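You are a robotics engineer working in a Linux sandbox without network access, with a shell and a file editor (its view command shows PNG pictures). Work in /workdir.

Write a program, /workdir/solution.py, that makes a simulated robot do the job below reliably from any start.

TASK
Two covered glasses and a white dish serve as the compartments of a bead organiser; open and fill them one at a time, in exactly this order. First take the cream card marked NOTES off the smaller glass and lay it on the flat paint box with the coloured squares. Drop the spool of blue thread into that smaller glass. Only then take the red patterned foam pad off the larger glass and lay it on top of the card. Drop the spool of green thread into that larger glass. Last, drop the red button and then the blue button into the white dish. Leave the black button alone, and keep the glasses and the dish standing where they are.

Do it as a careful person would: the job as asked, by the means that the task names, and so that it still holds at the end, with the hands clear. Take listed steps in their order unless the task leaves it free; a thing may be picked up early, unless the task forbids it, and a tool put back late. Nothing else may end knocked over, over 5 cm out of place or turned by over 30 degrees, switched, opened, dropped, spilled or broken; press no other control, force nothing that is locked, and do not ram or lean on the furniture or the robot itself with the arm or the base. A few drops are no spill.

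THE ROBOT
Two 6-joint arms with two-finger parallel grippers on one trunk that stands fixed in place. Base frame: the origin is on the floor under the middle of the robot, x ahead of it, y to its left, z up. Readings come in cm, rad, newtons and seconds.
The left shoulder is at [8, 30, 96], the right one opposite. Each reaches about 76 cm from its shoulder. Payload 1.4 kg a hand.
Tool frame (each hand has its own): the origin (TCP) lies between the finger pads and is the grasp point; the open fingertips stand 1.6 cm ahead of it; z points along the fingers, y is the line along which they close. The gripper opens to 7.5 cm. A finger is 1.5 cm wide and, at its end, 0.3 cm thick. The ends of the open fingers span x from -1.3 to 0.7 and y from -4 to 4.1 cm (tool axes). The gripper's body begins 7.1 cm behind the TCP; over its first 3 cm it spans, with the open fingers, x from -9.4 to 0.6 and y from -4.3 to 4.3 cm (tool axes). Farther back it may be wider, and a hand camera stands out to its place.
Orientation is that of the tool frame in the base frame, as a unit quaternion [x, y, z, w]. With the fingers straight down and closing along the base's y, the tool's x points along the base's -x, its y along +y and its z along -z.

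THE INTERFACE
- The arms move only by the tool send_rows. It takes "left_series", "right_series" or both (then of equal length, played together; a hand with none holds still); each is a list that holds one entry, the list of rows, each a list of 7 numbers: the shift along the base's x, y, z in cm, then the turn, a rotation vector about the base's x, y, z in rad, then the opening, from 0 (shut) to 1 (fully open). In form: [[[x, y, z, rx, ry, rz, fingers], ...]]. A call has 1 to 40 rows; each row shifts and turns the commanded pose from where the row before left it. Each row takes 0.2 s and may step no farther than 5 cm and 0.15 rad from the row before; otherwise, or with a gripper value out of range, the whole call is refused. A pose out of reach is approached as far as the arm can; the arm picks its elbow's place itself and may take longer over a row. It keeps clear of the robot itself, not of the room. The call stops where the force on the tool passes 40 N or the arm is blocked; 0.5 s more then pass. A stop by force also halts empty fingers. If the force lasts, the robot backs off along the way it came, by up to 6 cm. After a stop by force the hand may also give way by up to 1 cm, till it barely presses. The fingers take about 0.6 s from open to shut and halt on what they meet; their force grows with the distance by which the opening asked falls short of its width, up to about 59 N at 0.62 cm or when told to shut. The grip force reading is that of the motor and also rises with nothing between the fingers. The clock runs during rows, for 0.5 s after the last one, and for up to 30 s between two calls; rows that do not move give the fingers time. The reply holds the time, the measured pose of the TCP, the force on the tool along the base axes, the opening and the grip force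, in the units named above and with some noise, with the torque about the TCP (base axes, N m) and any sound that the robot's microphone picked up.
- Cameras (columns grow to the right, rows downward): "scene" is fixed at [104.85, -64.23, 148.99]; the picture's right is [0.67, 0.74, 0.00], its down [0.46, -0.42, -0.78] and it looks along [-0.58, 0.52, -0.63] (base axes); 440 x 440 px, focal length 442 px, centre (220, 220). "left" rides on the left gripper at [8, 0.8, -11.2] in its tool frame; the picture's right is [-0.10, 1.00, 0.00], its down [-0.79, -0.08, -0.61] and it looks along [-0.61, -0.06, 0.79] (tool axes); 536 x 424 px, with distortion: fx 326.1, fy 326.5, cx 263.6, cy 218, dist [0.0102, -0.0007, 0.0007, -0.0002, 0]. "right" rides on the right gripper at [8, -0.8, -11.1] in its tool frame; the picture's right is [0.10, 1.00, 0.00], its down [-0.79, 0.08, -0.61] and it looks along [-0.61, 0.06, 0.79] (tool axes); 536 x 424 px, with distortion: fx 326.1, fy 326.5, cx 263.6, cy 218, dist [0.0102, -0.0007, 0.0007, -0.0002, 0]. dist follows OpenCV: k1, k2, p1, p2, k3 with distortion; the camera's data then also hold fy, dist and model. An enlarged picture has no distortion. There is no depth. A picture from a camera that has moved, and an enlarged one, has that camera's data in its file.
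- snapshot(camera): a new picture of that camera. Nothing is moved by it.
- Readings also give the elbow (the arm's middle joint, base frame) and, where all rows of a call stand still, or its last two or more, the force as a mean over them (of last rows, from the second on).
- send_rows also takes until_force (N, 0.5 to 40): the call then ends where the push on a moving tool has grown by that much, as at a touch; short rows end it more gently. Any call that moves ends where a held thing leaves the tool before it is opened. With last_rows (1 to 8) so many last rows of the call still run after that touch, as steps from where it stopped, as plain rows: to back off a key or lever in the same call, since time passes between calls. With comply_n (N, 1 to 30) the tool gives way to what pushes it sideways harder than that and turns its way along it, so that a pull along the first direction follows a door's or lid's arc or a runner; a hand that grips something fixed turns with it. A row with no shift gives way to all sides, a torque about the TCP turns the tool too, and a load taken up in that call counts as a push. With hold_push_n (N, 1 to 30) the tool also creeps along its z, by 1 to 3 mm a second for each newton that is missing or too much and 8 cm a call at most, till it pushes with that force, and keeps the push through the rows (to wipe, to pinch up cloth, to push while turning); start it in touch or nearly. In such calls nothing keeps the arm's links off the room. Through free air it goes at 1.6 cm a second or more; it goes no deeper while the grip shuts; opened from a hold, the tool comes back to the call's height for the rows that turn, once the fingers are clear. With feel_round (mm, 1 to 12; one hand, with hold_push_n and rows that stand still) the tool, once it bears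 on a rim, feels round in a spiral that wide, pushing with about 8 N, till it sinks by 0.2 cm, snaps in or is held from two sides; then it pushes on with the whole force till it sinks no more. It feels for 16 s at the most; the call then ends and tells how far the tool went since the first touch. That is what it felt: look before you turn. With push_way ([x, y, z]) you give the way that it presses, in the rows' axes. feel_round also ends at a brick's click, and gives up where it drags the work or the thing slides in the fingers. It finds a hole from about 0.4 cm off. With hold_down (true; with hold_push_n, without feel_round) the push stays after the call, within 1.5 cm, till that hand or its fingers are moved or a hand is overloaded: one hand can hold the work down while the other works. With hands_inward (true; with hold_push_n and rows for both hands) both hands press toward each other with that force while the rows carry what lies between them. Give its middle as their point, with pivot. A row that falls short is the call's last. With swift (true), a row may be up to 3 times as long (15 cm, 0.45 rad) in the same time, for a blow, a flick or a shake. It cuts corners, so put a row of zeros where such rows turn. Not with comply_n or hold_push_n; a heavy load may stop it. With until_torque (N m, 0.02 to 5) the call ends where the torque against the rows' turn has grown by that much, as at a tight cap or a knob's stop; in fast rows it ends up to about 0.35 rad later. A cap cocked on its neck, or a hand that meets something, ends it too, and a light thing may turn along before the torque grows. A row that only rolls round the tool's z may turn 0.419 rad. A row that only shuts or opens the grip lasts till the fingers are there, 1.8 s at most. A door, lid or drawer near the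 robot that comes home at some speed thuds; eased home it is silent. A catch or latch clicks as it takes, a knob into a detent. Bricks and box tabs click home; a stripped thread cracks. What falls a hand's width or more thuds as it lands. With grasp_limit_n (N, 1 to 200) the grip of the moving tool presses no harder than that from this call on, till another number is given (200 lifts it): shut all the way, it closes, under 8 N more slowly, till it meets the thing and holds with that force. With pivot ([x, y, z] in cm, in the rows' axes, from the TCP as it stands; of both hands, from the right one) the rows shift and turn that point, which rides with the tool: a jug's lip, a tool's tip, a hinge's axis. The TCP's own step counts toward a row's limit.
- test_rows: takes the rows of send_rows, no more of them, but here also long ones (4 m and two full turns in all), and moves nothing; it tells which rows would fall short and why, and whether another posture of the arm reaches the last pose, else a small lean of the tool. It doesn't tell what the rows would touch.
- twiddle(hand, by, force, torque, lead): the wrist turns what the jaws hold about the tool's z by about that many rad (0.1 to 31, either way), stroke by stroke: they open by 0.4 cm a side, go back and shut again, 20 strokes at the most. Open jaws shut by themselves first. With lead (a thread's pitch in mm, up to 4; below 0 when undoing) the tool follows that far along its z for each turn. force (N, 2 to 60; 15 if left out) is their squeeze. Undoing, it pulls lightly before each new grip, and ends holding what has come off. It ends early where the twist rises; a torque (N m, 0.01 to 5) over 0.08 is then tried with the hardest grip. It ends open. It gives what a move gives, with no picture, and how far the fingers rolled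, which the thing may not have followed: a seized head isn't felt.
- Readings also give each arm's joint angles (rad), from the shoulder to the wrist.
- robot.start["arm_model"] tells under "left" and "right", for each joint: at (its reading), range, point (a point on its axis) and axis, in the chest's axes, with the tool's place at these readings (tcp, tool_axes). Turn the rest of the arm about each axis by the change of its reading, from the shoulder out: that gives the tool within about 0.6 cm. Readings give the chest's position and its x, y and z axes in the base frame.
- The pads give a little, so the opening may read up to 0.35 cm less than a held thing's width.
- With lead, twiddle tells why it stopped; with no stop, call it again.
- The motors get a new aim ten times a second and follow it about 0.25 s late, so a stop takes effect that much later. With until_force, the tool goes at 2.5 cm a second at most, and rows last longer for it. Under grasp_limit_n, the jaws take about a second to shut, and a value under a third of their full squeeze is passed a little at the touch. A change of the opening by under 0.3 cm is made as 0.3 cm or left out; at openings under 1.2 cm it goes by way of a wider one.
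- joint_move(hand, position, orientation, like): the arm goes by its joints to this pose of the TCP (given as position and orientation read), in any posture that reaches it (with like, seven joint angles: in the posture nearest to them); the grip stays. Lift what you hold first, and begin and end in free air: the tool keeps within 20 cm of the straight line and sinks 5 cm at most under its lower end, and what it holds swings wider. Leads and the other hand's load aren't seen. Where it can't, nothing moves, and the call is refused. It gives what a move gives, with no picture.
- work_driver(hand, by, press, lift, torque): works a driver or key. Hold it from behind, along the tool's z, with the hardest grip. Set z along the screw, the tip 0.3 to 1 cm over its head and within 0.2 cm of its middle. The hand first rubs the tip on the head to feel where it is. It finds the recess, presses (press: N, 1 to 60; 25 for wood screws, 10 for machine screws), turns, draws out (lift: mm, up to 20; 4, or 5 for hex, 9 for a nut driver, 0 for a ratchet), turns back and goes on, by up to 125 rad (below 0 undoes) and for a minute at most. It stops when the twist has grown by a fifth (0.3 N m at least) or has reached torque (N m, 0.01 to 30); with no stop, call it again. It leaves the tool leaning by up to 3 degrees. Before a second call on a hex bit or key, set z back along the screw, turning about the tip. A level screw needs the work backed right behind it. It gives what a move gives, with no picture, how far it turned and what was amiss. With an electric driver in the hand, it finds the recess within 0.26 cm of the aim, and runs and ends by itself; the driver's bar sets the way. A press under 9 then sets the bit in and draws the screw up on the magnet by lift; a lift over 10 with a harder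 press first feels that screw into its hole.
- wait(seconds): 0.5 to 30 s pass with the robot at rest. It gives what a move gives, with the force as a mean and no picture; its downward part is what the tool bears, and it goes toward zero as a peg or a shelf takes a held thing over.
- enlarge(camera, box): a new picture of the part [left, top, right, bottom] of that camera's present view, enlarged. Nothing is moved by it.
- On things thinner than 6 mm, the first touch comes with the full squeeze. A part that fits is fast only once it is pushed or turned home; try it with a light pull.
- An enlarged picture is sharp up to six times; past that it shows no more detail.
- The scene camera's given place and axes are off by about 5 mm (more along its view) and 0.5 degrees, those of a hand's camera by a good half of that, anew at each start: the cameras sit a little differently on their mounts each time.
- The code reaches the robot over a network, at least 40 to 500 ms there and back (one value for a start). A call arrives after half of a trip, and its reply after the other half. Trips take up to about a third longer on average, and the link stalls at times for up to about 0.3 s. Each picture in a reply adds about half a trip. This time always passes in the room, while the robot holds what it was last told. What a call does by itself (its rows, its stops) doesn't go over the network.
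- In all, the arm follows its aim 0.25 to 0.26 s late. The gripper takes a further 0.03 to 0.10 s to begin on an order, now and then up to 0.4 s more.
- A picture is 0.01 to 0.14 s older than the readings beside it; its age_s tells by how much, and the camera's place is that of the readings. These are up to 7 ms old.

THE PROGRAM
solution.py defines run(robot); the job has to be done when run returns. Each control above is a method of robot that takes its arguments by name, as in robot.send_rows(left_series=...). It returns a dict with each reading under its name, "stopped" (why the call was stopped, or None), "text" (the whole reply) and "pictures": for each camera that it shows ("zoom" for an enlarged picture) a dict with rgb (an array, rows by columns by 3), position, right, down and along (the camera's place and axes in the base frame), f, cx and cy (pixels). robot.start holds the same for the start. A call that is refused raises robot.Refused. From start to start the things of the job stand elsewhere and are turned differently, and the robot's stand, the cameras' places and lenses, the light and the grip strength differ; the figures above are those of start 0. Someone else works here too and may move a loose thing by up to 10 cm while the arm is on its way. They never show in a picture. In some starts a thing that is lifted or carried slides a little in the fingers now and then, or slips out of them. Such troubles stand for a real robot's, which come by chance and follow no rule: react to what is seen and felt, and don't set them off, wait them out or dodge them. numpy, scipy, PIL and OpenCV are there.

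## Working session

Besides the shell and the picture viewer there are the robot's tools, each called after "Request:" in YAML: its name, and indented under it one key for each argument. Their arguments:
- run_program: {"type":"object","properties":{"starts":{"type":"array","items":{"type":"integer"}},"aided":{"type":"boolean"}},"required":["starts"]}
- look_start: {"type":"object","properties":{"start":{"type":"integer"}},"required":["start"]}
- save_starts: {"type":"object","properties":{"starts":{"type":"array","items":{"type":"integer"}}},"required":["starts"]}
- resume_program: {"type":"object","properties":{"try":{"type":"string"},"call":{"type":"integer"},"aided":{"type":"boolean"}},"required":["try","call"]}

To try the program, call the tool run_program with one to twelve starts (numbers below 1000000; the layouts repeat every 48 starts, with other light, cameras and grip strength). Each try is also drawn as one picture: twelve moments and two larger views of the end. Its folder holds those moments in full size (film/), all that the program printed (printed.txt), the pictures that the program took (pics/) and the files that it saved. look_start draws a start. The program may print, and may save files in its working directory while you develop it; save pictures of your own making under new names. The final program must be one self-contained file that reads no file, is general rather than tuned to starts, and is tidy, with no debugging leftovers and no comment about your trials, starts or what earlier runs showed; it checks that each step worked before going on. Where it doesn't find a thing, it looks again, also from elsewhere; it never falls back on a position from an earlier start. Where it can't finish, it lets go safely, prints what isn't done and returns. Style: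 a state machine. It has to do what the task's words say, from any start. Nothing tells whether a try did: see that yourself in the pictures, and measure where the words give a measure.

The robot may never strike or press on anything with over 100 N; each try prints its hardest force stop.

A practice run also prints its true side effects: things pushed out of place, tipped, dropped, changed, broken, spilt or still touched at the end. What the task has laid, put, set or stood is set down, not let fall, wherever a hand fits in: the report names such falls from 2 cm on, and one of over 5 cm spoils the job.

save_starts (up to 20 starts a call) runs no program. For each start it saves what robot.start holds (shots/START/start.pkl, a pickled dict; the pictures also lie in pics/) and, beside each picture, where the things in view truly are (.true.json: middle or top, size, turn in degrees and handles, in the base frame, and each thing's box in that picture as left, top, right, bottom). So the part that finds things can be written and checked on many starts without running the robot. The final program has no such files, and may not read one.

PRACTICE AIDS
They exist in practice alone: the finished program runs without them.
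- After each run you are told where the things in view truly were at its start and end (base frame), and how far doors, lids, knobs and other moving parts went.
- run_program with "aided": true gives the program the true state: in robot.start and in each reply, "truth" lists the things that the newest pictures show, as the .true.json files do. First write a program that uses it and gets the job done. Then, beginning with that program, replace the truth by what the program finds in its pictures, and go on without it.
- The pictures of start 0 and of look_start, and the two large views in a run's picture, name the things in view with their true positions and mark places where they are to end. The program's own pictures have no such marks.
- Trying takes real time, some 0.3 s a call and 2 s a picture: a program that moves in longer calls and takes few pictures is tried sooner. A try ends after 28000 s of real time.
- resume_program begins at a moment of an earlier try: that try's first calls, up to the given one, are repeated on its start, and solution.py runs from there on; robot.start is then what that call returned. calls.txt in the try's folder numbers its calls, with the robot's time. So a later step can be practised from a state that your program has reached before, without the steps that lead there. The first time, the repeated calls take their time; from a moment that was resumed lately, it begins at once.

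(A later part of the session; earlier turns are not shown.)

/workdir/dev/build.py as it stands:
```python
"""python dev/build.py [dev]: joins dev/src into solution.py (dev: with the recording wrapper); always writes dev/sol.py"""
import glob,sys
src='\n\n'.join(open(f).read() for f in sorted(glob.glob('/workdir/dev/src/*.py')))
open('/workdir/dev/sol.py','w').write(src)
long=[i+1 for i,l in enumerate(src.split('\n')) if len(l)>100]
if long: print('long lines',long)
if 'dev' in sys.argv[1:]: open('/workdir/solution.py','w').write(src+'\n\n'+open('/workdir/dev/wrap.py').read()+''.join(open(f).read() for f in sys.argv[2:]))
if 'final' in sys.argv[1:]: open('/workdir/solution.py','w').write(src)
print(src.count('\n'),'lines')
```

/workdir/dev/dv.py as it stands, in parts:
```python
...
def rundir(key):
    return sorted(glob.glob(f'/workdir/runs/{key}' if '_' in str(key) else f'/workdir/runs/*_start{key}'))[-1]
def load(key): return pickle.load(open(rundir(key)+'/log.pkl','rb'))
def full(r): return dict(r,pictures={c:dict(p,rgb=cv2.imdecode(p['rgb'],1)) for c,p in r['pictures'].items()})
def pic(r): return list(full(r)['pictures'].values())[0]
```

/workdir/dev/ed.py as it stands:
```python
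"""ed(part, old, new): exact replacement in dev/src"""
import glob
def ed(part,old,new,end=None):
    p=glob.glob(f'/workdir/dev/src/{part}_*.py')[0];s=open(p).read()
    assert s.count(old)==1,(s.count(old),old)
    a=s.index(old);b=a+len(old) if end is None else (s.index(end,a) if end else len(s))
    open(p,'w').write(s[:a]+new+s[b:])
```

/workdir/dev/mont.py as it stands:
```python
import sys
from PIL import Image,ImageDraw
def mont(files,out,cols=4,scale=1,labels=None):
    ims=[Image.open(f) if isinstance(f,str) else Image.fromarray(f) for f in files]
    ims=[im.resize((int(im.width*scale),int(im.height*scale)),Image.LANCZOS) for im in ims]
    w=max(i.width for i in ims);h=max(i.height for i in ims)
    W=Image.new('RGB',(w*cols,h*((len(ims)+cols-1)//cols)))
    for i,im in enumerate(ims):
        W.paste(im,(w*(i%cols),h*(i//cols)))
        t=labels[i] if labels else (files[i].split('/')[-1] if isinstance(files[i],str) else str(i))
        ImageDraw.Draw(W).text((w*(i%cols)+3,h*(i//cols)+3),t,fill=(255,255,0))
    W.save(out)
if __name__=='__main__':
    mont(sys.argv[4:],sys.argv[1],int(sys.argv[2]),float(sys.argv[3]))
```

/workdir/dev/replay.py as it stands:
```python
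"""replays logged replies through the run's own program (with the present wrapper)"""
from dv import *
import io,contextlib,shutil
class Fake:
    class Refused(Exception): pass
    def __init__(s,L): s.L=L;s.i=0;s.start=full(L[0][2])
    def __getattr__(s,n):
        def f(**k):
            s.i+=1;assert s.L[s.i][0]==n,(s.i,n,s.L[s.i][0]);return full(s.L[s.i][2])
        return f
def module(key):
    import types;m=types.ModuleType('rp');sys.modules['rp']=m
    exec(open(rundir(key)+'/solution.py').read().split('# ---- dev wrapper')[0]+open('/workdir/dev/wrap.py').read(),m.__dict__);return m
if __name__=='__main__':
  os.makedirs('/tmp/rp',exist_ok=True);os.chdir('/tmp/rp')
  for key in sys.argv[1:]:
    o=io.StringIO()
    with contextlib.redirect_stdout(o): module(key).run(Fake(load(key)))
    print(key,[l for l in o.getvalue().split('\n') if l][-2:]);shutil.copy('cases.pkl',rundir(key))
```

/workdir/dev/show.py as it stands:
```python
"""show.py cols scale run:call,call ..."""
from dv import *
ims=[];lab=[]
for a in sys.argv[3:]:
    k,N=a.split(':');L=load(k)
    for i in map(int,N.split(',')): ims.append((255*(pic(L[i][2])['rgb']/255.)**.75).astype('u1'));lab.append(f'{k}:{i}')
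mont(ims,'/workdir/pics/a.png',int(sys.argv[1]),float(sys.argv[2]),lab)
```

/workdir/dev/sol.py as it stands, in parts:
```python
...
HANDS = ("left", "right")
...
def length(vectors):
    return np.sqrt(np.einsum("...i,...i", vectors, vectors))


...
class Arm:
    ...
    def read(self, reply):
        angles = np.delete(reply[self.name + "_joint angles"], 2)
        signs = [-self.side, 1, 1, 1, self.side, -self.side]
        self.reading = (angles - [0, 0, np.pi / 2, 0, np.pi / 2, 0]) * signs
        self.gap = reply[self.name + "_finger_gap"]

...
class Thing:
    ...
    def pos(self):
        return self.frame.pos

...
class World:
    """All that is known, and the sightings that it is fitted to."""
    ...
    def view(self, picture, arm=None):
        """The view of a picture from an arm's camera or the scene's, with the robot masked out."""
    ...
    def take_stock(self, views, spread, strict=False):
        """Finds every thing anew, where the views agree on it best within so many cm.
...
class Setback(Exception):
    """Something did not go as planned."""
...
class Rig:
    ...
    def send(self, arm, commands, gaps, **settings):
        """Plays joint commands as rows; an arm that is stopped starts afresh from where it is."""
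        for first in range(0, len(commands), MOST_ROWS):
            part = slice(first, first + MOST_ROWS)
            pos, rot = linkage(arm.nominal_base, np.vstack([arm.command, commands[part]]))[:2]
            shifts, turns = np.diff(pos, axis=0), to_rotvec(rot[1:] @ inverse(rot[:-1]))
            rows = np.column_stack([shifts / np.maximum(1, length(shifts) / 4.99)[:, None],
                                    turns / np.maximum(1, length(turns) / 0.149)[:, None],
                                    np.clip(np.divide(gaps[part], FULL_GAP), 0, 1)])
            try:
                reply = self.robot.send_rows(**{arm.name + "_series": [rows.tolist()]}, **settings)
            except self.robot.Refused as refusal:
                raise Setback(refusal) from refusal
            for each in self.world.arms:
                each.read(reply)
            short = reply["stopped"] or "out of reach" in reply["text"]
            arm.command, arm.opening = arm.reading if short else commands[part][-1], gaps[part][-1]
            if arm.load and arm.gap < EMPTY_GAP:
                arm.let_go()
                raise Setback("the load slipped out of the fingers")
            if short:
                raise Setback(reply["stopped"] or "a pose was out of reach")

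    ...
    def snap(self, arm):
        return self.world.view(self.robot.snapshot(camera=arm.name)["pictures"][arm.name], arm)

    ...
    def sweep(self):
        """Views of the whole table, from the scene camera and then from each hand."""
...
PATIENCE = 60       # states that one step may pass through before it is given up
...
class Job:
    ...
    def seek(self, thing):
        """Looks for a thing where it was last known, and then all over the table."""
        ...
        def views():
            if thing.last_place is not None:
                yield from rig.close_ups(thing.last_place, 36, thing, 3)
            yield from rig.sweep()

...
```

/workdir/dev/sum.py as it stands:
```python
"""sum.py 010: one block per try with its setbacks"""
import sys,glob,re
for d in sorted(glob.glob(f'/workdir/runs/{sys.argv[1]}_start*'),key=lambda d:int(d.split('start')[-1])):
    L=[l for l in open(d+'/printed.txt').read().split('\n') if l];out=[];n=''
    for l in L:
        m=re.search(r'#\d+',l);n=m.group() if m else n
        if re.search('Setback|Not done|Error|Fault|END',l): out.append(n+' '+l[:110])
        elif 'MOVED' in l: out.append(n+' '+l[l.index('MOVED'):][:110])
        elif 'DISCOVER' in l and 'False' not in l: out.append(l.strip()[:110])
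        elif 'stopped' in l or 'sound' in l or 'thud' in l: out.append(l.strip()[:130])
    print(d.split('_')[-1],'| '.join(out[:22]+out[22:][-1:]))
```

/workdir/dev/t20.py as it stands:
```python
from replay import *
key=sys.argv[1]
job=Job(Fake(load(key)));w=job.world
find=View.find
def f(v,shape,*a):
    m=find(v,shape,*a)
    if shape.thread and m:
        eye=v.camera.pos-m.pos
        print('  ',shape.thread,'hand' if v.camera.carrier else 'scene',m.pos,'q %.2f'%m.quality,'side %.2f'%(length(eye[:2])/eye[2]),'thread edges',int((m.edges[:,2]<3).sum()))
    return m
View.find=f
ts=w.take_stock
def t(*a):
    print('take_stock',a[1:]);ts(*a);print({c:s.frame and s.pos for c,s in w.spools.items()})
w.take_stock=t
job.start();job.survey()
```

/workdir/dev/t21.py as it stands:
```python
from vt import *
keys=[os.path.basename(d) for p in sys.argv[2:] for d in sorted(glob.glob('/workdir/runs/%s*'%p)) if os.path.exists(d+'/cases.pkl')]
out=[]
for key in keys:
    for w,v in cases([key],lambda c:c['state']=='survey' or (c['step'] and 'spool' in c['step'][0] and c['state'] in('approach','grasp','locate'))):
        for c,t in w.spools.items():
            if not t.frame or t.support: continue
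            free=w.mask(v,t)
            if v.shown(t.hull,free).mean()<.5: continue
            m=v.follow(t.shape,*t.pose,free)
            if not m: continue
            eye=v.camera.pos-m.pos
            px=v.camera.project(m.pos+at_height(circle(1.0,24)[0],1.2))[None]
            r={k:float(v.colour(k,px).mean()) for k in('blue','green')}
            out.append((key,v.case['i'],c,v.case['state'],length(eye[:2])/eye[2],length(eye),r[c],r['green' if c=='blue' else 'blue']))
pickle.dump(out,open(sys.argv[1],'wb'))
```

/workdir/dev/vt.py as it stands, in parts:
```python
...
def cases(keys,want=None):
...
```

```bash
cd /workdir/dev && cat > /tmp/e.py <<'EOF'
import sys;sys.path.insert(0,'/workdir/dev')
from ed import ed
ed(6,'''    def sweep(self):
''','''    def sweep(self, subject=None):
''')
ed(6,'''middle + [x, arm.side * y, 0], 40)''','''middle + [x, arm.side * y, 0], 40, subject)''')
ed(7,'''            yield from rig.sweep()''','''            yield from rig.sweep(thing)''')
ed(7,'''        for thing in (self.world.card, self.world.pad, self.item, self.target):
''','''        spools = [spool for spool in self.world.spools.values() if not spool.touched]
        for thing in (self.world.card, self.world.pad, *spools, self.item, self.target):
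''')
EOF
python /tmp/e.py && python build.py && cat > t23.py <<'EOF'
"""re-run the survey's vision on logged views; compare with the places that the run found"""
from dv import *
keys=[os.path.basename(d) for p in sys.argv[1:] for d in sorted(glob.glob('/workdir/runs/%s*'%p)) if os.path.exists(d+'/cases.pkl')]
for key in keys:
    L=load(key);C=[c for c in pickle.load(open(rundir(key)+'/cases.pkl','rb')) if c['state']=='survey']
    w=World(full(L[0][2]));views=[];snaps=0
    for n,k,r in L[1:C[-1]['i']+1]:
        if n=='send_rows': [a.read(r) for a in w.arms];continue
        views.append(w.view(pic(r),w.arms[HANDS.index(k['camera'])] if n=='snapshot' else None));snaps+=n=='snapshot'
        if snaps==4: w.take_stock(views,7.0);hint={c:s.frame and s.pos for c,s in w.spools.items()}
    w.take_stock(views,5.0);w.take_stock(views,1.5,True)
    old=C[-1]['things']
    print(key,{t.name:(round(float(length(t.pos-old[t.name][0])),2) if t.frame and t.name in old else None) for t in w.things if not t.frame or t.name not in old or length(t.pos-old[t.name][0])>.25},
      'hint off',[c for c,p in hint.items() if p is None or not w.spools[c].frame or length(p-w.spools[c].pos)>5],
      'telling/all',[(sum(bool(m.telling) for f,m in w.sightings if f is s.frame),sum(f is s.frame for f,m in w.sightings)) for s in w.spools.values()],flush=True)
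EOF
(ulimit -v 3500000; timeout 570 python t23.py 020 012 > /tmp/a.txt 2>&1 & timeout 570 python t23.py 013 011 > /tmp/b.txt 2>&1; wait); cat /tmp/a.txt /tmp/b.txt
```

```text
1825 lines
020_start2016 {} hint off [] telling/all [(4, 5), (4, 5)]
020_start2017 {} hint off [] telling/all [(7, 7), (3, 6)]
020_start2018 {'black button': None} hint off [] telling/all [(6, 7), (9, 9)]
020_start2019 {} hint off [] telling/all [(8, 9), (4, 5)]
020_start2020 {} hint off [] telling/all [(5, 6), (5, 5)]
020_start2021 {} hint off [] telling/all [(5, 6), (4, 7)]
020_start2022 {} hint off [] telling/all [(7, 8), (7, 8)]
020_start2023 {} hint off [] telling/all [(4, 4), (3, 3)]
020_start2024 {} hint off [] telling/all [(5, 5), (3, 5)]
020_start2025 {'blue spool': 54.85, 'green spool': 54.88} hint off ['blue', 'green'] telling/all [(2, 3), (3, 5)]
020_start2026 {'red button': 0.25, 'blue button': 0.26} hint off [] telling/all [(5, 6), (4, 5)]
020_start2031 {} hint off ['green'] telling/all [(3, 3), (4, 4)]
012_start1026 {} hint off [] telling/all [(5, 7), (5, 5)]
012_start1028 {} hint off [] telling/all [(5, 6), (3, 3)]
012_start1029 {} hint off ['blue', 'green'] telling/all [(1, 2), (9, 9)]
012_start1030 {} hint off [] telling/all [(5, 5), (4, 6)]
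012_start1031 {'green spool': None} hint off ['green'] telling/all [(8, 9), (0, 0)]
012_start1032 {} hint off [] telling/all [(5, 5), (4, 5)]
012_start1035 {} hint off [] telling/all [(4, 5), (4, 5)]
012_start1036 {} hint off [] telling/all [(3, 5), (6, 6)]
012_start1038 {} hint off [] telling/all [(4, 5), (3, 3)]
012_start1039 {} hint off [] telling/all [(7, 7), (6, 7)]
012_start1040 {} hint off [] telling/all [(4, 7), (2, 4)]
012_start1041 {} hint off [] telling/all [(5, 5), (5, 7)]
013_start1042 {} hint off [] telling/all [(7, 7), (6, 7)]
013_start1044 {'black button': None} hint off [] telling/all [(7, 8), (5, 7)]
013_start1046 {} hint off [] telling/all [(8, 8), (4, 6)]
013_start1047 {'black button': None} hint off [] telling/all [(6, 6), (5, 5)]
013_start1048 {'black button': None} hint off [] telling/all [(5, 8), (6, 6)]
013_start1049 {} hint off [] telling/all [(7, 8), (3, 3)]
013_start1050 {} hint off [] telling/all [(4, 4), (4, 5)]
013_start1052 {'card': 0.29, 'paint box': 0.28, 'blue spool': 0.33, 'blue button': 0.27, 'black button': 0.32, 'smaller glass': 0.29} hint off [] telling/all [(4, 4), (5, 6)]
013_start1053 {} hint off [] telling/all [(3, 4), (4, 5)]
013_start1054 {} hint off [] telling/all [(7, 7), (3, 4)]
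013_start1058 {'black button': 36.84} hint off ['blue', 'green'] telling/all [(6, 6), (6, 7)]
013_start1071 {} hint off [] telling/all [(4, 4), (4, 4)]
011_start10 {} hint off [] telling/all [(7, 7), (6, 6)]
011_start11 {} hint off ['blue', 'green'] telling/all [(2, 2), (6, 7)]
011_start13 {'black button': None} hint off [] telling/all [(6, 6), (7, 7)]
011_start14 {} hint off [] telling/all [(4, 5), (5, 5)]
011_start15 {} hint off [] telling/all [(4, 4), (3, 3)]
011_start16 {} hint off [] telling/all [(6, 6), (7, 7)]
011_start2 {} hint off [] telling/all [(6, 7), (7, 7)]
011_start37 {} hint off [] telling/all [(3, 4), (7, 7)]
011_start4 {} hint off [] telling/all [(5, 6), (5, 5)]
011_start6 {} hint off [] telling/all [(9, 9), (4, 6)]
011_start8 {} hint off [] telling/all [(5, 5), (5, 6)]
011_start9 {} hint off ['blue', 'green'] telling/all [(2, 2), (2, 4)]
```

```bash
cd /workdir/dev && cat > /tmp/e.py <<'EOF'
import sys;sys.path.insert(0,'/workdir/dev')
from ed import ed
ed(7,'''        spools, buttons = world.spools, world.buttons
        subjects = ([world.pad, world.dish, world.box, spools["green"], buttons["red"]],
                    [world.card, world.box, spools["blue"], world.card, buttons["blue"]])
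''','''        spools = sorted(world.spools.values(), key=lambda spool: spool.pos[1] if spool.frame else 0)
        subjects = ([world.pad, world.dish, world.box, spools[0], world.buttons["red"]],
                    [world.card, world.box, spools[1], world.card, world.buttons["blue"]])
''')
EOF
python /tmp/e.py && python build.py; for k in 012_start1031 013_start1058; do grep -E "foam pad': \(|DISCOVER|Setback" ../runs/$k/printed.txt | cut -c1-520; done; python - <<'EOF'
import json,glob
for s in (1031%48,1058%48):
    seen={}
    for f in glob.glob(f'/workdir/shots/{s}/pics/*.true.json'):
        T=json.load(open(f));T=T if isinstance(T,list) else T.get('things',T)
        for t in T:
            if t['name'] in('thread spool','button','rinse glass','glass of colour wash'): seen[tuple(t['centre'][:2])]=t['name']
    print(s,seen)
EOF
head -24 ../runs/012_start1031/calls.txt | tr '\n' ';'
```

```text
1825 lines
    {'foam pad': ([52.7, -11.2], 6), 'card': ([44.6, 31.7], 6), 'paint box': ([58.4, 10.6], 6), 'white dish': ([53.3, -23.6], 7), 'blue spool': ([57.5, 33.3], 9), 'red button': ([42.6, -20.8], 4), 'blue button': ([43.2, 12.4], 7), 'black button': ([64.3, 48.3], 3), 'smaller glass': ([44.6, 31.7], 0), 'larger glass': ([52.7, -11.2], 0)}
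   #100 DISCOVER green spool (array([ 43.93, -11.49,  80.  ]), 'Shape', None)
    {'foam pad': ([35.7, -11.2], 8), 'card': ([41.5, 18.6], 4), 'paint box': ([43.8, 4.2], 8), 'white dish': ([54.7, -29.1], 8), 'blue spool': ([56.0, 18.6], 6), 'green spool': ([38.8, -24.5], 7), 'red button': ([37.5, -36.9], 5), 'blue button': ([36.4, -4.3], 5), 'black button': ([65.9, -5.0], 2), 'smaller glass': ([41.5, 18.6], 0), 'larger glass': ([35.7, -11.2], 0)}
Setback in APPROACH: the blue button is not seen where it was
23 {(57.3, 32.6): 'thread spool', (44.5, 31.0): 'glass of colour wash', (43.7, -11.6): 'thread spool', (52.5, -11.4): 'rinse glass', (42.5, -21.0): 'button', (43.1, 11.9): 'button'}
2 {(55.6, 18.8): 'thread spool', (41.1, 18.7): 'glass of colour wash', (38.4, -24.2): 'thread spool', (35.3, -11.1): 'rinse glass', (37.2, -36.6): 'button', (36.0, -4.1): 'button', (54.0, 38.9): 'button'}
1 2.0 s send_rows;2 4.2 s send_rows;3 7.1 s send_rows;4 9.8 s send_rows;5 10.0 s enlarge;6 10.3 s enlarge;7 10.6 s enlarge;8 10.9 s enlarge;9 11.2 s enlarge;10 15.2 s send_rows;11 15.4 s snapshot;12 18.2 s send_rows;13 18.4 s snapshot;14 23.0 s send_rows;15 26.6 s send_rows;16 26.8 s snapshot;17 29.6 s send_rows;18 29.8 s snapshot;19 33.7 s send_rows;20 33.9 s snapshot;21 37.3 s send_rows;22 37.5 s snapshot;23 46.6 s send_rows;24 49.2 s send_rows;
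```

```bash
cd /workdir/dev && cat > /tmp/e.py <<'EOF'
import sys;sys.path.insert(0,'/workdir/dev')
from ed import ed
ed(7,'''        spools = [spool for spool in self.world.spools.values() if not spool.touched]
        for thing in (self.world.card, self.world.pad, *spools, self.item, self.target):
''','''        for thing in (self.world.card, self.world.pad, self.item, self.target):
''')
ed(7,'''        world.calibrated = True
''','''        world.calibrated = True
        for spool in spools:
            if not spool.frame:
                self.search(spool)
''')
ed(7,'''    def seek(self, thing):
        """Looks for a thing where it was last known, and then all over the table."""
''','''    def seek(self, thing):
        if not self.search(thing):
            self.patience -= PATIENCE // 3
            raise Setback(f"the {thing.name} cannot be found")

    def search(self, thing):
        """Whether a thing is found where it was last known, or else anywhere on the table."""
''')
ed(7,'''                self.doubted, self.confirmed = None, thing
                return
''','''                self.doubted, self.confirmed = None, thing
                return True
''')
ed(7,'''                self.doubted = self.confirmed = None
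                return
        self.patience -= PATIENCE // 3
        raise Setback(f"the {thing.name} cannot be found")
''','''                self.doubted = self.confirmed = None
                return True
        return False
''')
EOF
python /tmp/e.py && cd .. && python dev/build.py dev
```

```text
1831 lines
```

Request:
run_program:
  starts: [2025,1031,1029,9,2022,37]

```text
start 2025: the program ran to its end; ended at 383 s after 167 calls; force stops 0; side effects: none; picture: runs/021_start2025/film.png
truly, at the start (base frame, cm): chipboard journal card middle [47.3, 45.2, 88.1], turned -118.0 degrees; paint box middle [49.3, 29.8, 80.8], turned -12.0 degrees; thread spool middle [39.1, 48.0, 82.1], turned 120.0 degrees; glass of colour wash middle [47.3, 45.2, 84.0], turned 152.0 degrees; damask foam stamp middle [40.2, 6.5, 89.6], turned -1.0 degrees; thread spool middle [36.3, -7.0, 82.1], turned -173.0 degrees; rinse glass middle [40.2, 6.5, 84.6], turned -1.0 degrees; button middle [50.4, -5.0, 80.2], turned -78.0 degrees; glue dish middle [57.4, -16.5, 81.5], turned -101.0 degrees; button middle [39.8, 16.2, 80.2], turned 31.0 degrees; sienna brayer middle [72.5, -9.0, 81.3], turned -89.0 degrees; bottom tea-dyed page middle [76.0, -33.5, 80.0], its own corners [[61.7, -23.2, 80.0], [62.4, -44.8, 80.1], [90.3, -43.8, 80.0], [89.6, -22.2, 80.0]], 100% lying open; middle tea-dyed page middle [76.3, -33.9, 80.1], its own corners [[62.4, -23.0, 80.0], [62.3, -44.6, 80.1], [90.2, -44.8, 80.0], [90.3, -23.2, 80.1]], 100% lying open; top tea-dyed page middle [76.6, -34.3, 80.1], its own corners [[63.2, -22.8, 80.1], [62.1, -44.4, 80.1], [90.0, -45.8, 80.1], [91.1, -24.2, 80.1]], 100% lying open; spare black brayer middle [71.8, -54.0, 81.3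], turned -87.0 degrees
truly, at the end (base frame, cm): chipboard journal card middle [49.1, 27.1, 81.7], turned -174.0 degrees; paint box middle [49.3, 29.8, 80.8], turned -12.0 degrees; thread spool middle [47.4, 45.1, 83.3], turned 112.0 degrees; glass of colour wash middle [47.3, 45.2, 84.0], turned 152.0 degrees; damask foam stamp middle [49.1, 26.8, 82.2], turned 80.0 degrees; thread spool middle [41.3, 7.0, 83.7], turned -173.0 degrees; rinse glass middle [40.2, 6.5, 84.6], turned -1.0 degrees; button middle [57.6, -17.7, 81.0], turned -64.0 degrees; glue dish middle [57.4, -16.5, 81.5], turned -101.0 degrees; button middle [57.3, -15.6, 81.2], turned 129.0 degrees
truly, parts that move: sienna brayer roller turns from 0 (shut) to 360 (open) degrees: 0 at the start, 0 to 0 on the way, 0 at the end

start 1031: the program ran to its end; ended at 437 s after 179 calls; force stops 0; side effects: none; picture: runs/021_start1031/film.png
truly, at the start (base frame, cm): chipboard journal card middle [44.5, 31.0, 88.1], turned -95.0 degrees; paint box middle [58.2, 10.0, 80.8], turned -125.0 degrees; thread spool middle [57.3, 32.6, 82.1], turned -72.0 degrees; glass of colour wash middle [44.5, 31.0, 84.0], turned 174.0 degrees; damask foam stamp middle [52.5, -11.4, 89.6], turned -67.0 degrees; thread spool middle [43.7, -11.6, 82.1], turned -110.0 degrees; rinse glass middle [52.5, -11.4, 84.6], turned -67.0 degrees; button middle [42.5, -21.0, 80.2], turned -130.0 degrees; glue dish middle [53.1, -23.8, 81.5], turned -147.0 degrees; button middle [43.1, 11.9, 80.2], turned -173.0 degrees; button middle [64.0, 47.4, 80.2], turned -90.0 degrees; sienna brayer middle [82.5, -14.0, 81.3], turned -89.0 degrees
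truly, at the end (base frame, cm): chipboard journal card middle [56.1, 11.3, 81.7], turned -142.0 degrees; paint box middle [58.1, 10.0, 80.8], turned -125.0 degrees; thread spool middle [44.8, 31.6, 83.3], turned -85.0 degrees; glass of colour wash middle [44.5, 31.0, 84.0], turned 175.0 degrees; damask foam stamp middle [56.7, 11.1, 82.2], turned -56.0 degrees; thread spool middle [53.2, -9.9, 83.3], turned -163.0 degrees; rinse glass middle [52.5, -11.4, 84.6], turned -67.0 degrees; button middle [53.2, -24.8, 81.0], turned -70.0 degrees; glue dish middle [53.1, -23.8, 81.5], turned -147.0 degrees; button middle [53.2, -22.8, 81.2], turned -42.0 degrees; button middle [64.0, 47.4, 80.2], turned -90.0 degrees
truly, parts that move: sienna brayer roller turns from 0 (shut) to 360 (open) degrees: 0 at the start, 0 to 0 on the way, 0 at the end

start 1029: the program ran to its end; ended at 406 s after 163 calls; force stops 0; side effects: none; picture: runs/021_start1029/film.png
truly, at the start (base frame, cm): chipboard journal card middle [57.7, 13.5, 88.1], turned -98.0 degrees; paint box middle [60.0, -0.1, 80.8], turned -1.0 degrees; thread spool middle [52.2, 22.2, 82.1], turned 148.0 degrees; glass of colour wash middle [57.7, 13.5, 84.0], turned 172.0 degrees; damask foam stamp middle [62.4, -16.0, 89.6], turned -87.0 degrees; thread spool middle [44.9, -41.4, 82.1], turned 10.0 degrees; rinse glass middle [62.4, -16.0, 84.6], turned -87.0 degrees; button middle [51.4, -27.9, 80.2], turned 128.0 degrees; glue dish middle [60.1, -45.2, 81.5], turned 136.0 degrees; button middle [45.3, -15.3, 80.2], turned -88.0 degrees; button middle [64.0, 36.2, 80.2], turned -90.0 degrees; sienna brayer middle [82.5, -14.0, 81.3], turned -89.0 degrees
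truly, at the end (base frame, cm): chipboard journal card middle [60.2, -2.9, 81.7], turned -164.0 degrees; paint box middle [60.0, -0.1, 80.8], turned -1.0 degrees; thread spool middle [58.7, 14.2, 83.3], turned 121.0 degrees; glass of colour wash middle [57.7, 13.5, 84.0], turned 172.0 degrees; damask foam stamp middle [60.8, -2.9, 82.2], turned -81.0 degrees; thread spool middle [62.6, -15.9, 83.3], turned 45.0 degrees; rinse glass middle [62.4, -16.0, 84.6], turned -87.0 degrees; button middle [60.0, -46.2, 81.0], turned 107.0 degrees; glue dish middle [60.1, -45.2, 81.5], turned 136.0 degrees; button middle [59.6, -44.4, 81.2], turned -79.0 degrees; button middle [64.0, 36.2, 80.2], turned -90.0 degrees
truly, parts that move: sienna brayer roller turns from 0 (shut) to 360 (open) degrees: 0 at the start, 0 to 0 on the way, 0 at the end; spare black brayer roller turns from 0 (shut) to 360 (open) degrees: 0 at the start, 0 to 0 on the way, 0 at the end

start 9: the program ran to its end; ended at 472 s after 208 calls; force stops 0; side effects: none; picture: runs/021_start9/film.png
truly, at the start (base frame, cm): chipboard journal card middle [47.3, 45.2, 88.1], turned -118.0 degrees; paint box middle [49.3, 29.8, 80.8], turned -12.0 degrees; thread spool middle [39.1, 48.0, 82.1], turned 120.0 degrees; glass of colour wash middle [47.3, 45.2, 84.0], turned 152.0 degrees; damask foam stamp middle [40.2, 6.5, 89.6], turned -1.0 degrees; thread spool middle [36.3, -7.0, 82.1], turned -173.0 degrees; rinse glass middle [40.2, 6.5, 84.6], turned -1.0 degrees; button middle [50.4, -5.0, 80.2], turned -78.0 degrees; glue dish middle [57.4, -16.5, 81.5], turned -101.0 degrees; button middle [39.8, 16.2, 80.2], turned 31.0 degrees; sienna brayer middle [72.5,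 -9.0, 81.3], turned -89.0 degrees; bottom tea-dyed page middle [76.0, -33.5, 80.0], its own corners [[61.7, -23.2, 80.0], [62.4, -44.8, 80.1], [90.3, -43.8, 80.0], [89.6, -22.2, 80.0]], 100% lying open; middle tea-dyed page middle [76.3, -33.9, 80.1], its own corners [[62.4, -23.0, 80.0], [62.3, -44.6, 80.1], [90.2, -44.8, 80.0], [90.3, -23.2, 80.1]], 100% lying open; top tea-dyed page middle [76.6, -34.3, 80.1], its own corners [[63.2, -22.8, 80.1], [62.1, -44.4, 80.1], [90.0, -45.8, 80.1], [91.1, -24.2, 80.1]], 100% lying open; spare black brayer middle [71.8, -54.0, 81.3], turned -87.0 degrees
truly, at the end (base frame, cm): chipboard journal card middle [48.7, 27.2, 81.7], turned -172.0 degrees; paint box middle [49.3, 29.8, 80.8], turned -12.0 degrees; thread spool middle [46.9, 45.4, 83.3], turned 78.0 degrees; glass of colour wash middle [47.3, 45.2, 84.0], turned 152.0 degrees; damask foam stamp middle [49.2, 27.0, 82.2], turned 77.0 degrees; thread spool middle [40.7, 6.8, 83.3], turned -167.0 degrees; rinse glass middle [40.2, 6.4, 84.6], turned -1.0 degrees; button middle [57.5, -17.7, 81.0], turned -64.0 degrees; glue dish middle [57.4, -16.5, 81.5], turned -101.0 degrees; button middle [57.5, -15.2, 81.0], turned 128.0 degrees
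truly, parts that move: spare black brayer roller turns from 0 (shut) to 360 (open) degrees: 0 at the start, 0 to 0 on the way, 0 at the end; sienna brayer roller turns from 0 (shut) to 360 (open) degrees: 0 at the start, 0 to 0 on the way, 0 at the end

start 2022: the program ran to its end; ended at 418 s after 176 calls; force stops 0; side effects: none; picture: runs/021_start2022/film.png
truly, at the start (base frame, cm): chipboard journal card middle [45.6, 37.5, 88.1], turned 21.0 degrees; paint box middle [53.0, 15.8, 80.8], turned 28.0 degrees; thread spool middle [59.5, 36.9, 82.1], turned 174.0 degrees; glass of colour wash middle [45.6, 37.5, 84.0], turned -69.0 degrees; damask foam stamp middle [45.6, -5.0, 89.6], turned 76.0 degrees; thread spool middle [43.0, -26.7, 82.1], turned 61.0 degrees; rinse glass middle [45.6, -5.0, 84.6], turned 76.0 degrees; button middle [50.6, -21.6, 80.2], turned -110.0 degrees; glue dish middle [58.9, -14.0, 81.5], turned -117.0 degrees; button middle [39.2, -1.4, 80.2], turned -160.0 degrees; sienna brayer middle [77.5, -9.0, 81.3], turned -89.0 degrees; bottom tea-dyed page middle [81.0, -33.5, 80.0], its own corners [[66.7, -23.2, 80.0], [67.4, -44.8, 80.1], [95.3, -43.8, 80.0], [94.6, -22.2, 80.0]], 100% lying open; spare black brayer middle [76.8, -54.0, 81.3], turned -87.0 degrees; middle tea-dyed page middle [81.3, -33.9, 80.1], its own corners [[67.4, -23.0, 80.0], [67.3, -44.6, 80.1], [95.2, -44.8, 80.0], [95.3, -23.2, 80.1]], 100% lying open; top tea-dyed page middle [81.6, -34.3, 80.1], its own corners [[68.2, -22.8, 80.1], [67.1, -44.4, 80.1], [95.0, -45.8, 80.1], [96.1, -24.2, 80.1]], 100% lying open
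truly, at the end (base frame, cm): chipboard journal card middle [53.6, 12.7, 81.7], turned 18.0 degrees; paint box middle [53.0, 15.8, 80.8], turned 28.0 degrees; thread spool middle [45.7, 37.4, 83.3], turned 158.0 degrees; glass of colour wash middle [45.6, 37.5, 84.0], turned -69.0 degrees; damask foam stamp middle [53.6, 12.7, 82.2], turned 105.0 degrees; thread spool middle [46.4, -4.7, 83.3], turned 50.0 degrees; rinse glass middle [45.6, -5.0, 84.6], turned 76.0 degrees; button middle [58.7, -14.8, 81.0], turned -86.0 degrees; glue dish middle [58.9, -14.0, 81.5], turned -117.0 degrees; button middle [58.5, -12.6, 81.0], turned -48.0 degrees
truly, parts that move: sienna brayer roller turns from 0 (shut) to 360 (open) degrees: 0 at the start, 0 to 0 on the way, 0 at the end

start 37: the program ran to its end; ended at 417 s after 178 calls; force stops 0; side effects: none; picture: runs/021_start37/film.png
truly, at the start (base frame, cm): chipboard journal card middle [54.5, 57.8, 88.1], turned 140.0 degrees; paint box middle [51.5, 35.3, 80.8], turned 82.0 degrees; thread spool middle [44.3, 70.6, 82.1], turned 63.0 degrees; glass of colour wash middle [54.5, 57.8, 84.0], turned 50.0 degrees; damask foam stamp middle [39.4, 16.6, 89.6], turned 108.0 degrees; thread spool middle [55.8, 8.6, 82.1], turned -28.0 degrees; rinse glass middle [39.4, 16.6, 84.6], turned 108.0 degrees; button middle [43.9, -11.7, 80.2], turned 180.0 degrees; glue dish middle [49.6, -4.6, 81.5], turned -180.0 degrees; button middle [36.1, 43.2, 80.2], turned 138.0 degrees; spare black brayer middle [71.8, -49.0, 81.3], turned -87.0 degrees; bottom tea-dyed page middle [76.0, -28.5, 80.0], its own corners [[61.7, -18.2, 80.0], [62.4, -39.8, 80.1], [90.3, -38.8, 80.0], [89.6,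 -17.2, 80.0]], 100% lying open; middle tea-dyed page middle [76.3, -28.9, 80.1], its own corners [[62.4, -18.0, 80.0], [62.3, -39.6, 80.1], [90.2, -39.8, 80.0], [90.3, -18.2, 80.1]], 100% lying open; top tea-dyed page middle [76.6, -29.3, 80.1], its own corners [[63.2, -17.8, 80.1], [62.1, -39.4, 80.1], [90.0, -40.8, 80.1], [91.1, -19.2, 80.1]], 100% lying open; sienna brayer middle [72.5, -4.0, 81.3], turned -89.0 degrees; spare black brayer roller middle [79.8, -48.6, 81.6], turned to 0.0 degrees (shut 0.0, open 360.0)
truly, at the end (base frame, cm): chipboard journal card middle [54.5, 34.3, 81.7], turned 125.0 degrees; paint box middle [51.5, 35.3, 80.8], turned 82.0 degrees; thread spool middle [55.6, 58.2, 83.3], turned 42.0 degrees; glass of colour wash middle [54.5, 57.8, 84.0], turned 50.0 degrees; damask foam stamp middle [54.8, 34.4, 82.2], turned 73.0 degrees; thread spool middle [40.0, 16.9, 83.3], turned -64.0 degrees; rinse glass middle [39.4, 16.6, 84.6], turned 109.0 degrees; button middle [49.6, -5.6, 81.0], turned 11.0 degrees; glue dish middle [49.6, -4.6, 81.5], turned -180.0 degrees; button middle [49.5, -3.3, 81.0], turned 37.0 degrees
truly, parts that move: spare black brayer roller turns from 0 (shut) to 360 (open) degrees: 0 at the start, 0 to 0 on the way, 0 at the end; sienna brayer roller turns from 0 (shut) to 360 (open) degrees: 0 at the start, 0 to 0 on the way, 0 at the end
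```

```bash
cd /workdir && python dev/sum.py 021; cd dev; (ulimit -v 3500000; timeout 500 python t23.py 021; timeout 300 python t21.py /tmp/th_c.pkl 021); python - <<'EOF'
import pickle
R=pickle.load(open('/tmp/th_c.pkl','rb'));print(len(R),max(r[7] for r in R))
EOF
```

```text
start9 #91 DISCOVER blue spool (array([38.89, 47.9 , 80.  ]), 'Shape', None)| #126 Setback in CARRY: the card is not seen where it was| #142 MOVED foam pad [ 1.44 -0.08  0.11]| #207 END t=472 calls 209 cpu 50
start37 #59 MOVED card [ 0.7  -1.04  0.02]| #101 MOVED foam pad [ 0.95  0.14 -0.11]| #106 MOVED green spool [0.41 7.83 0.03]| #106 Setback in GRASP: the green spool has moved| #177 END t=417 calls 179 cpu 43
start1029 #57 MOVED card [ 0.78 -0.49 -0.06]| #162 END t=406 calls 164 cpu 35
start1031 #40 DISCOVER green spool (array([ 43.74, -11.29,  80.  ]), 'Shape', None)| #61 MOVED card [ 0.91  0.2  -0.01]| #99 MOVED foam pad [ 0.82 -0.39  0.15]| #142 Setback in GRASP: the fingers missed the blue button| #148 MOVED blue button [-1.55 -1.39  0.01]| #178 END t=437 calls 180 cpu 42
start2022 #59 MOVED card [-0.13 -1.17  0.04]| #175 END t=418 calls 177 cpu 47
start2025 #58 MOVED card [ 0.95  0.19 -0.1 ]| #98 MOVED foam pad [ 0.93 -0.31  0.04]| #166 END t=383 calls 168 cpu 44
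021_start1029 {} hint off ['blue', 'green'] telling/all [(3, 3), (8, 8)]
021_start1031 {'green spool': None} hint off ['green'] telling/all [(9, 9), (1, 2)]
021_start2022 {} hint off [] telling/all [(7, 8), (8, 8)]
021_start2025 {} hint off ['blue', 'green'] telling/all [(3, 4), (5, 6)]
021_start37 {} hint off [] telling/all [(4, 4), (7, 7)]
021_start9 {'blue spool': None} hint off ['blue', 'green'] telling/all [(4, 4), (6, 6)]
95 0.0
```

```bash
cd /workdir && grep -v '^\s*$' runs/021_start9/printed.txt | grep -v glide | cut -c1-330 | sed -n 1,62p; echo; grep -v '^\s*$' runs/021_start1031/printed.txt | cut -c1-200 | grep -A22 "#13[0-9].*APPROACH blue button"
```

```text
#0 t=0 START card left [21.84 61.6  89.12] gap 7.49 0.2
#2 t=4 SURVEY card left [24.48 65.8  97.53] gap 7.49 0.0
   #40 saw ['white dish', 'green spool', 'red button'] corr [-0.12  0.05 -0.07]
   #40 DISCOVER blue spool False
   #42 saw ['foam pad', 'green spool', 'red button'] corr [ 0.01  0.09 -0.07]
   #42 DISCOVER blue spool False
   #44 saw ['foam pad', 'white dish', 'green spool', 'red button'] corr [0.08 0.1  0.24]
   #44 DISCOVER blue spool False
   #46 saw ['white dish', 'red button'] corr None
   #46 DISCOVER blue spool False
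   #47 saw ['foam pad', 'white dish', 'green spool', 'red button', 'blue button'] corr None
   #47 DISCOVER blue spool False
   #48 saw ['foam pad', 'card', 'paint box', 'white dish', 'green spool', 'red button', 'blue button'] corr None
   #48 DISCOVER blue spool False
   #49 saw ['foam pad', 'card', 'paint box', 'white dish', 'green spool', 'red button', 'blue button'] corr None
   #49 DISCOVER blue spool False
   #50 saw ['foam pad', 'card', 'paint box', 'green spool', 'red button', 'blue button'] corr None
   #50 DISCOVER blue spool False
   #52 saw ['card', 'blue button', 'black button'] corr [ 0.01 -0.02 -0.22]
   #52 DISCOVER blue spool False
   #54 saw ['paint box'] corr [ 0.04 -0.01  0.05]
   #54 DISCOVER blue spool False
   #57 saw ['white dish', 'red button'] corr [ 0.05  0.01 -0.17]
   #57 DISCOVER blue spool False
   #59 saw ['white dish', 'red button'] corr [ 0.05 -0.13 -0.16]
   #59 DISCOVER blue spool False
    {'foam pad': ([39.9, 6.5], 12), 'card': ([47.0, 45.0], 10), 'paint box': ([49.0, 29.5], 11), 'white dish': ([56.9, -16.5], 14), 'green spool': ([35.9, -7.0], 11), 'red button': ([49.9, -5.1], 19), 'blue button': ([39.4, 16.1], 13), 'black button': ([53.7, 63.9], 3), 'smaller glass': ([47.0, 45.0], 0), 'larger glass': ([39.9,
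    [-1.73 -0.07 -0.16] [-0.05 -0.39 -0.02 -3.14  0.04  1.15] [ 0.05 -0.1   0.16]
    [-1.05  0.38  0.95] [ 0.4   0.65  0.35 -1.88 -0.97 -5.25] [-0.02  0.01 -0.02]
#59 t=127 LOCATE card left [23.03 36.75 99.79] gap 7.49 0.0
#59 t=127 PLAN card left [23.03 36.75 99.79] gap 7.49 0.0
#60 t=133 APPROACH card left [23.03 36.75 99.79] gap 7.49 0.1
   #62 saw ['card', 'black button'] corr [-0.02 -0.07 -0.11]
#62 t=139 GRASP card left [42.76 36.64 97.54] gap 3.43 0.1
#68 t=154 CARRY card left [44.61 40.19 94.86] gap 0.17 21.2
   #70 saw ['paint box'] corr [-0.11  0.08  0.32]
#70 t=158 RELEASE card left [40.16 26.16 92.5 ] gap 0.17 21.2
#78 t=174 VERIFY card left [39.26 25.75 89.52] gap 3.18 0.1
   #80 saw ['card'] corr [ 0.   -0.    0.01]
#80 t=177 LOCATE blue spool left [44.39 26.76 93.84] gap 7.46 0.1
   #82 saw ['green spool'] corr [0.04 0.03 0.04]
   #82 DISCOVER blue spool False
   #84 saw ['foam pad', 'green spool', 'red button'] corr [ 0.02 -0.02  0.01]
   #84 DISCOVER blue spool False
   #86 saw ['foam pad', 'white dish', 'green spool'] corr [0.08 0.13 0.02]
   #86 DISCOVER blue spool False
   #88 saw ['white dish', 'red button'] corr None
   #88 DISCOVER blue spool False
   #89 saw ['foam pad', 'white dish', 'green spool', 'red button', 'blue button'] corr None
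   #89 DISCOVER blue spool False
   #90 saw ['foam pad', 'card', 'white dish', 'green spool', 'red button', 'blue button'] corr None
   #90 DISCOVER blue spool False
   #91 saw ['foam pad', 'card', 'white dish', 'green spool', 'red button', 'blue button', 'smaller glass'] corr None
   #91 DISCOVER blue spool (array([38.89, 47.9 , 80.  ]), 'Shape', None)
   #91 saw ['foam pad', 'card', 'white dish', 'blue spool', 'green spool', 'red button', 'blue button', 'smaller glass'] corr None
#91 t=199 PLAN blue spool left [23.07 36.85 99.9 ] gap 7.46 0.1
#91 t=199 APPROACH blue spool left [23.07 36.85 99.9 ] gap 7.46 0.1
   #93 saw ['blue spool', 'black button', 'smaller glass'] corr [ 0.01 -0.05 -0.03]
#93 t=208 GRASP blue spool left [39.05 47.53 91.97] gap 5.18 0.1
   #95 saw ['blue spool', 'black button', 'smaller glass'] corr [-0.1   0.06 -0.06]
#102 t=224 CARRY blue spool left [38.82 47.66 87.22] gap 2.62 21.7
   #104 saw ['black button', 'smaller glass'] corr [-0.02  0.03  0.03]

#136 t=333 APPROACH blue button right [ 25.64 -36.86 100.06] gap 7.49 0.1
   #138 saw ['foam pad', 'blue button'] corr [ 0.1  -0.14 -0.1 ]
#138 t=341 GRASP blue button right [43.18 12.14 88.47] gap 4.49 0.1
   #139 glide err [ 0.04  0.03 -0.01] tilt 68 F [-0.4, 0.8, 1.8] gap 4.49
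   #140 saw ['blue button'] corr [ 0.05 -0.12 -0.08]
   #141 glide err [-0.04  0.05  0.25] tilt 70 F [-2.7, -4.3, 0.1] gap 4.49
   #142 glide err [0.06 0.1  0.72] tilt 70 F [2.9, 3.3, 4.5] gap 4.49
Setback in GRASP: the fingers missed the blue button
#143 t=352 RECOVER blue button right [43.22 12.51 81.67] gap 0.0 45.1
   #145 glide err [-0.05 -0.01 -0.54] tilt 68 F [6.6, 6.3, -0.1] gap 4.62
   #146 glide err [-0.17 -0.06 -0.54] tilt 63 F [6.0, 6.3, 1.0] gap 4.62
#146 t=358 LOCATE blue button right [42.91 12.15 87.81] gap 4.62 0.1
   #148 saw ['foam pad', 'blue button', 'black button', 'smaller glass'] corr [-0.18  0.01 -0.07] MOVED blue button [-1.55 -1.39  0.01]
#148 t=362 PLAN blue button right [ 38.31   6.6  101.52] gap 7.33 0.0
#149 t=367 APPROACH blue button right [ 25.57 -37.01 100.16] gap 7.33 0.1
   #151 saw ['blue button'] corr [ 0.19 -0.14 -0.05]
#151 t=376 GRASP blue button right [41.83 10.98 88.21] gap 4.62 0.1
   #152 glide err [0.15 0.12 0.05] tilt 81 F [0.6, 1.1, 1.8] gap 4.62
   #153 saw ['blue button'] corr [0.05 0.04 0.04]
   #157 glide err [-0.01  0.2   0.33] tilt 82 F [-0.8, -2.9, 0.3] gap 4.62
   #158 glide err [-0.01  0.19  0.78] tilt 82 F [-2.3, -2.0, 3.7] gap 4.62
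   #160 glide err [-0.1  -0.23 -0.66] tilt 80 F [-2.2, -3.6, -1.8] gap 2.08
#161 t=394 CARRY blue button right [41.5  10.85 85.4 ] gap 2.08 23.9
```

```bash
cd /workdir/dev && sed -i 's/def t(\*a):/def t(*a,**k):/; s/ts(\*a);/ts(*a,**k);/; s/int((m.edges\[:,2\]<3).sum()))/int((m.edges[:,2]<3).sum()),m.telling)/' t20.py && sed -i 's/^job.start();job.survey()/job.search=lambda t:None\njob.start();job.survey()/' t20.py && (ulimit -v 3500000; timeout 300 python t20.py 021_start9); grep -n snapshot ../runs/021_start9/calls.txt | head -22 | cut -d: -f1 | tr '\n' ' '; python - <<'EOF'
from dv import *
L=load('021_start9');print([i for i,l in enumerate(L[:62]) if l[0]=='snapshot' and l[1]['camera']=='left'])
EOF
```

```text
take_stock (7.0,)
   blue scene [38.84 47.71 80.  ] q 0.29 side 0.53 thread edges 4 True
   blue hand [35.94 -5.62 80.  ] q 0.44 side 0.26 thread edges 0 False
{'blue': array([36.16, -6.37, 80.  ]), 'green': None}
take_stock (5.0,)
   blue scene [39.27 48.14 80.  ] q 0.30 side 0.52 thread edges 4 True
   blue hand [36.17 -6.42 80.  ] q 0.44 side 0.22 thread edges 0 False
   blue hand [36.32 -7.57 80.  ] q 0.24 side 0.49 thread edges 0 False
   blue hand [36.73 -7.04 80.  ] q 0.24 side 0.36 thread edges 0 False
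{'blue': array([35.98, -6.88, 80.  ]), 'green': None}
take_stock (1.5,)
   blue scene [35.98 -6.81 80.  ] q 0.20 side 1.11 thread edges 0 False
   blue scene [38.97 48.01 80.  ] q 0.29 side 0.52 thread edges 4 True
   blue hand [35.99 -6.92 80.  ] q 0.44 side 0.19 thread edges 0 False
   blue hand [35.92 -6.94 80.  ] q 0.24 side 0.45 thread edges 0 False
   blue hand [35.83 -6.99 80.  ] q 0.24 side 0.35 thread edges 0 False
   green scene [35.98 -6.81 80.  ] q 0.20 side 1.11 thread edges 0 False
   green hand [35.99 -6.92 80.  ] q 0.47 side 0.19 thread edges 0 True
   green hand [35.97 -7.   80.  ] q 0.50 side 0.45 thread edges 5 True
   green hand [35.81 -7.07 80.  ] q 0.44 side 0.35 thread edges 5 True
{'blue': None, 'green': array([35.95, -6.92, 80.  ])}
11 13 16 18 20 22 24 26 28 31 34 36 38 40 42 44 52 54 57 59 62 70 [11, 13, 31, 34, 36, 38, 40, 42, 44, 52, 54]
```

```bash
cd /workdir/dev && (ulimit -v 3500000; timeout 100 python show.py 4 0.62 021_start9:6,7,8,9,11,13,31,34,36,38,52,54)
```

```text
(no output)
```

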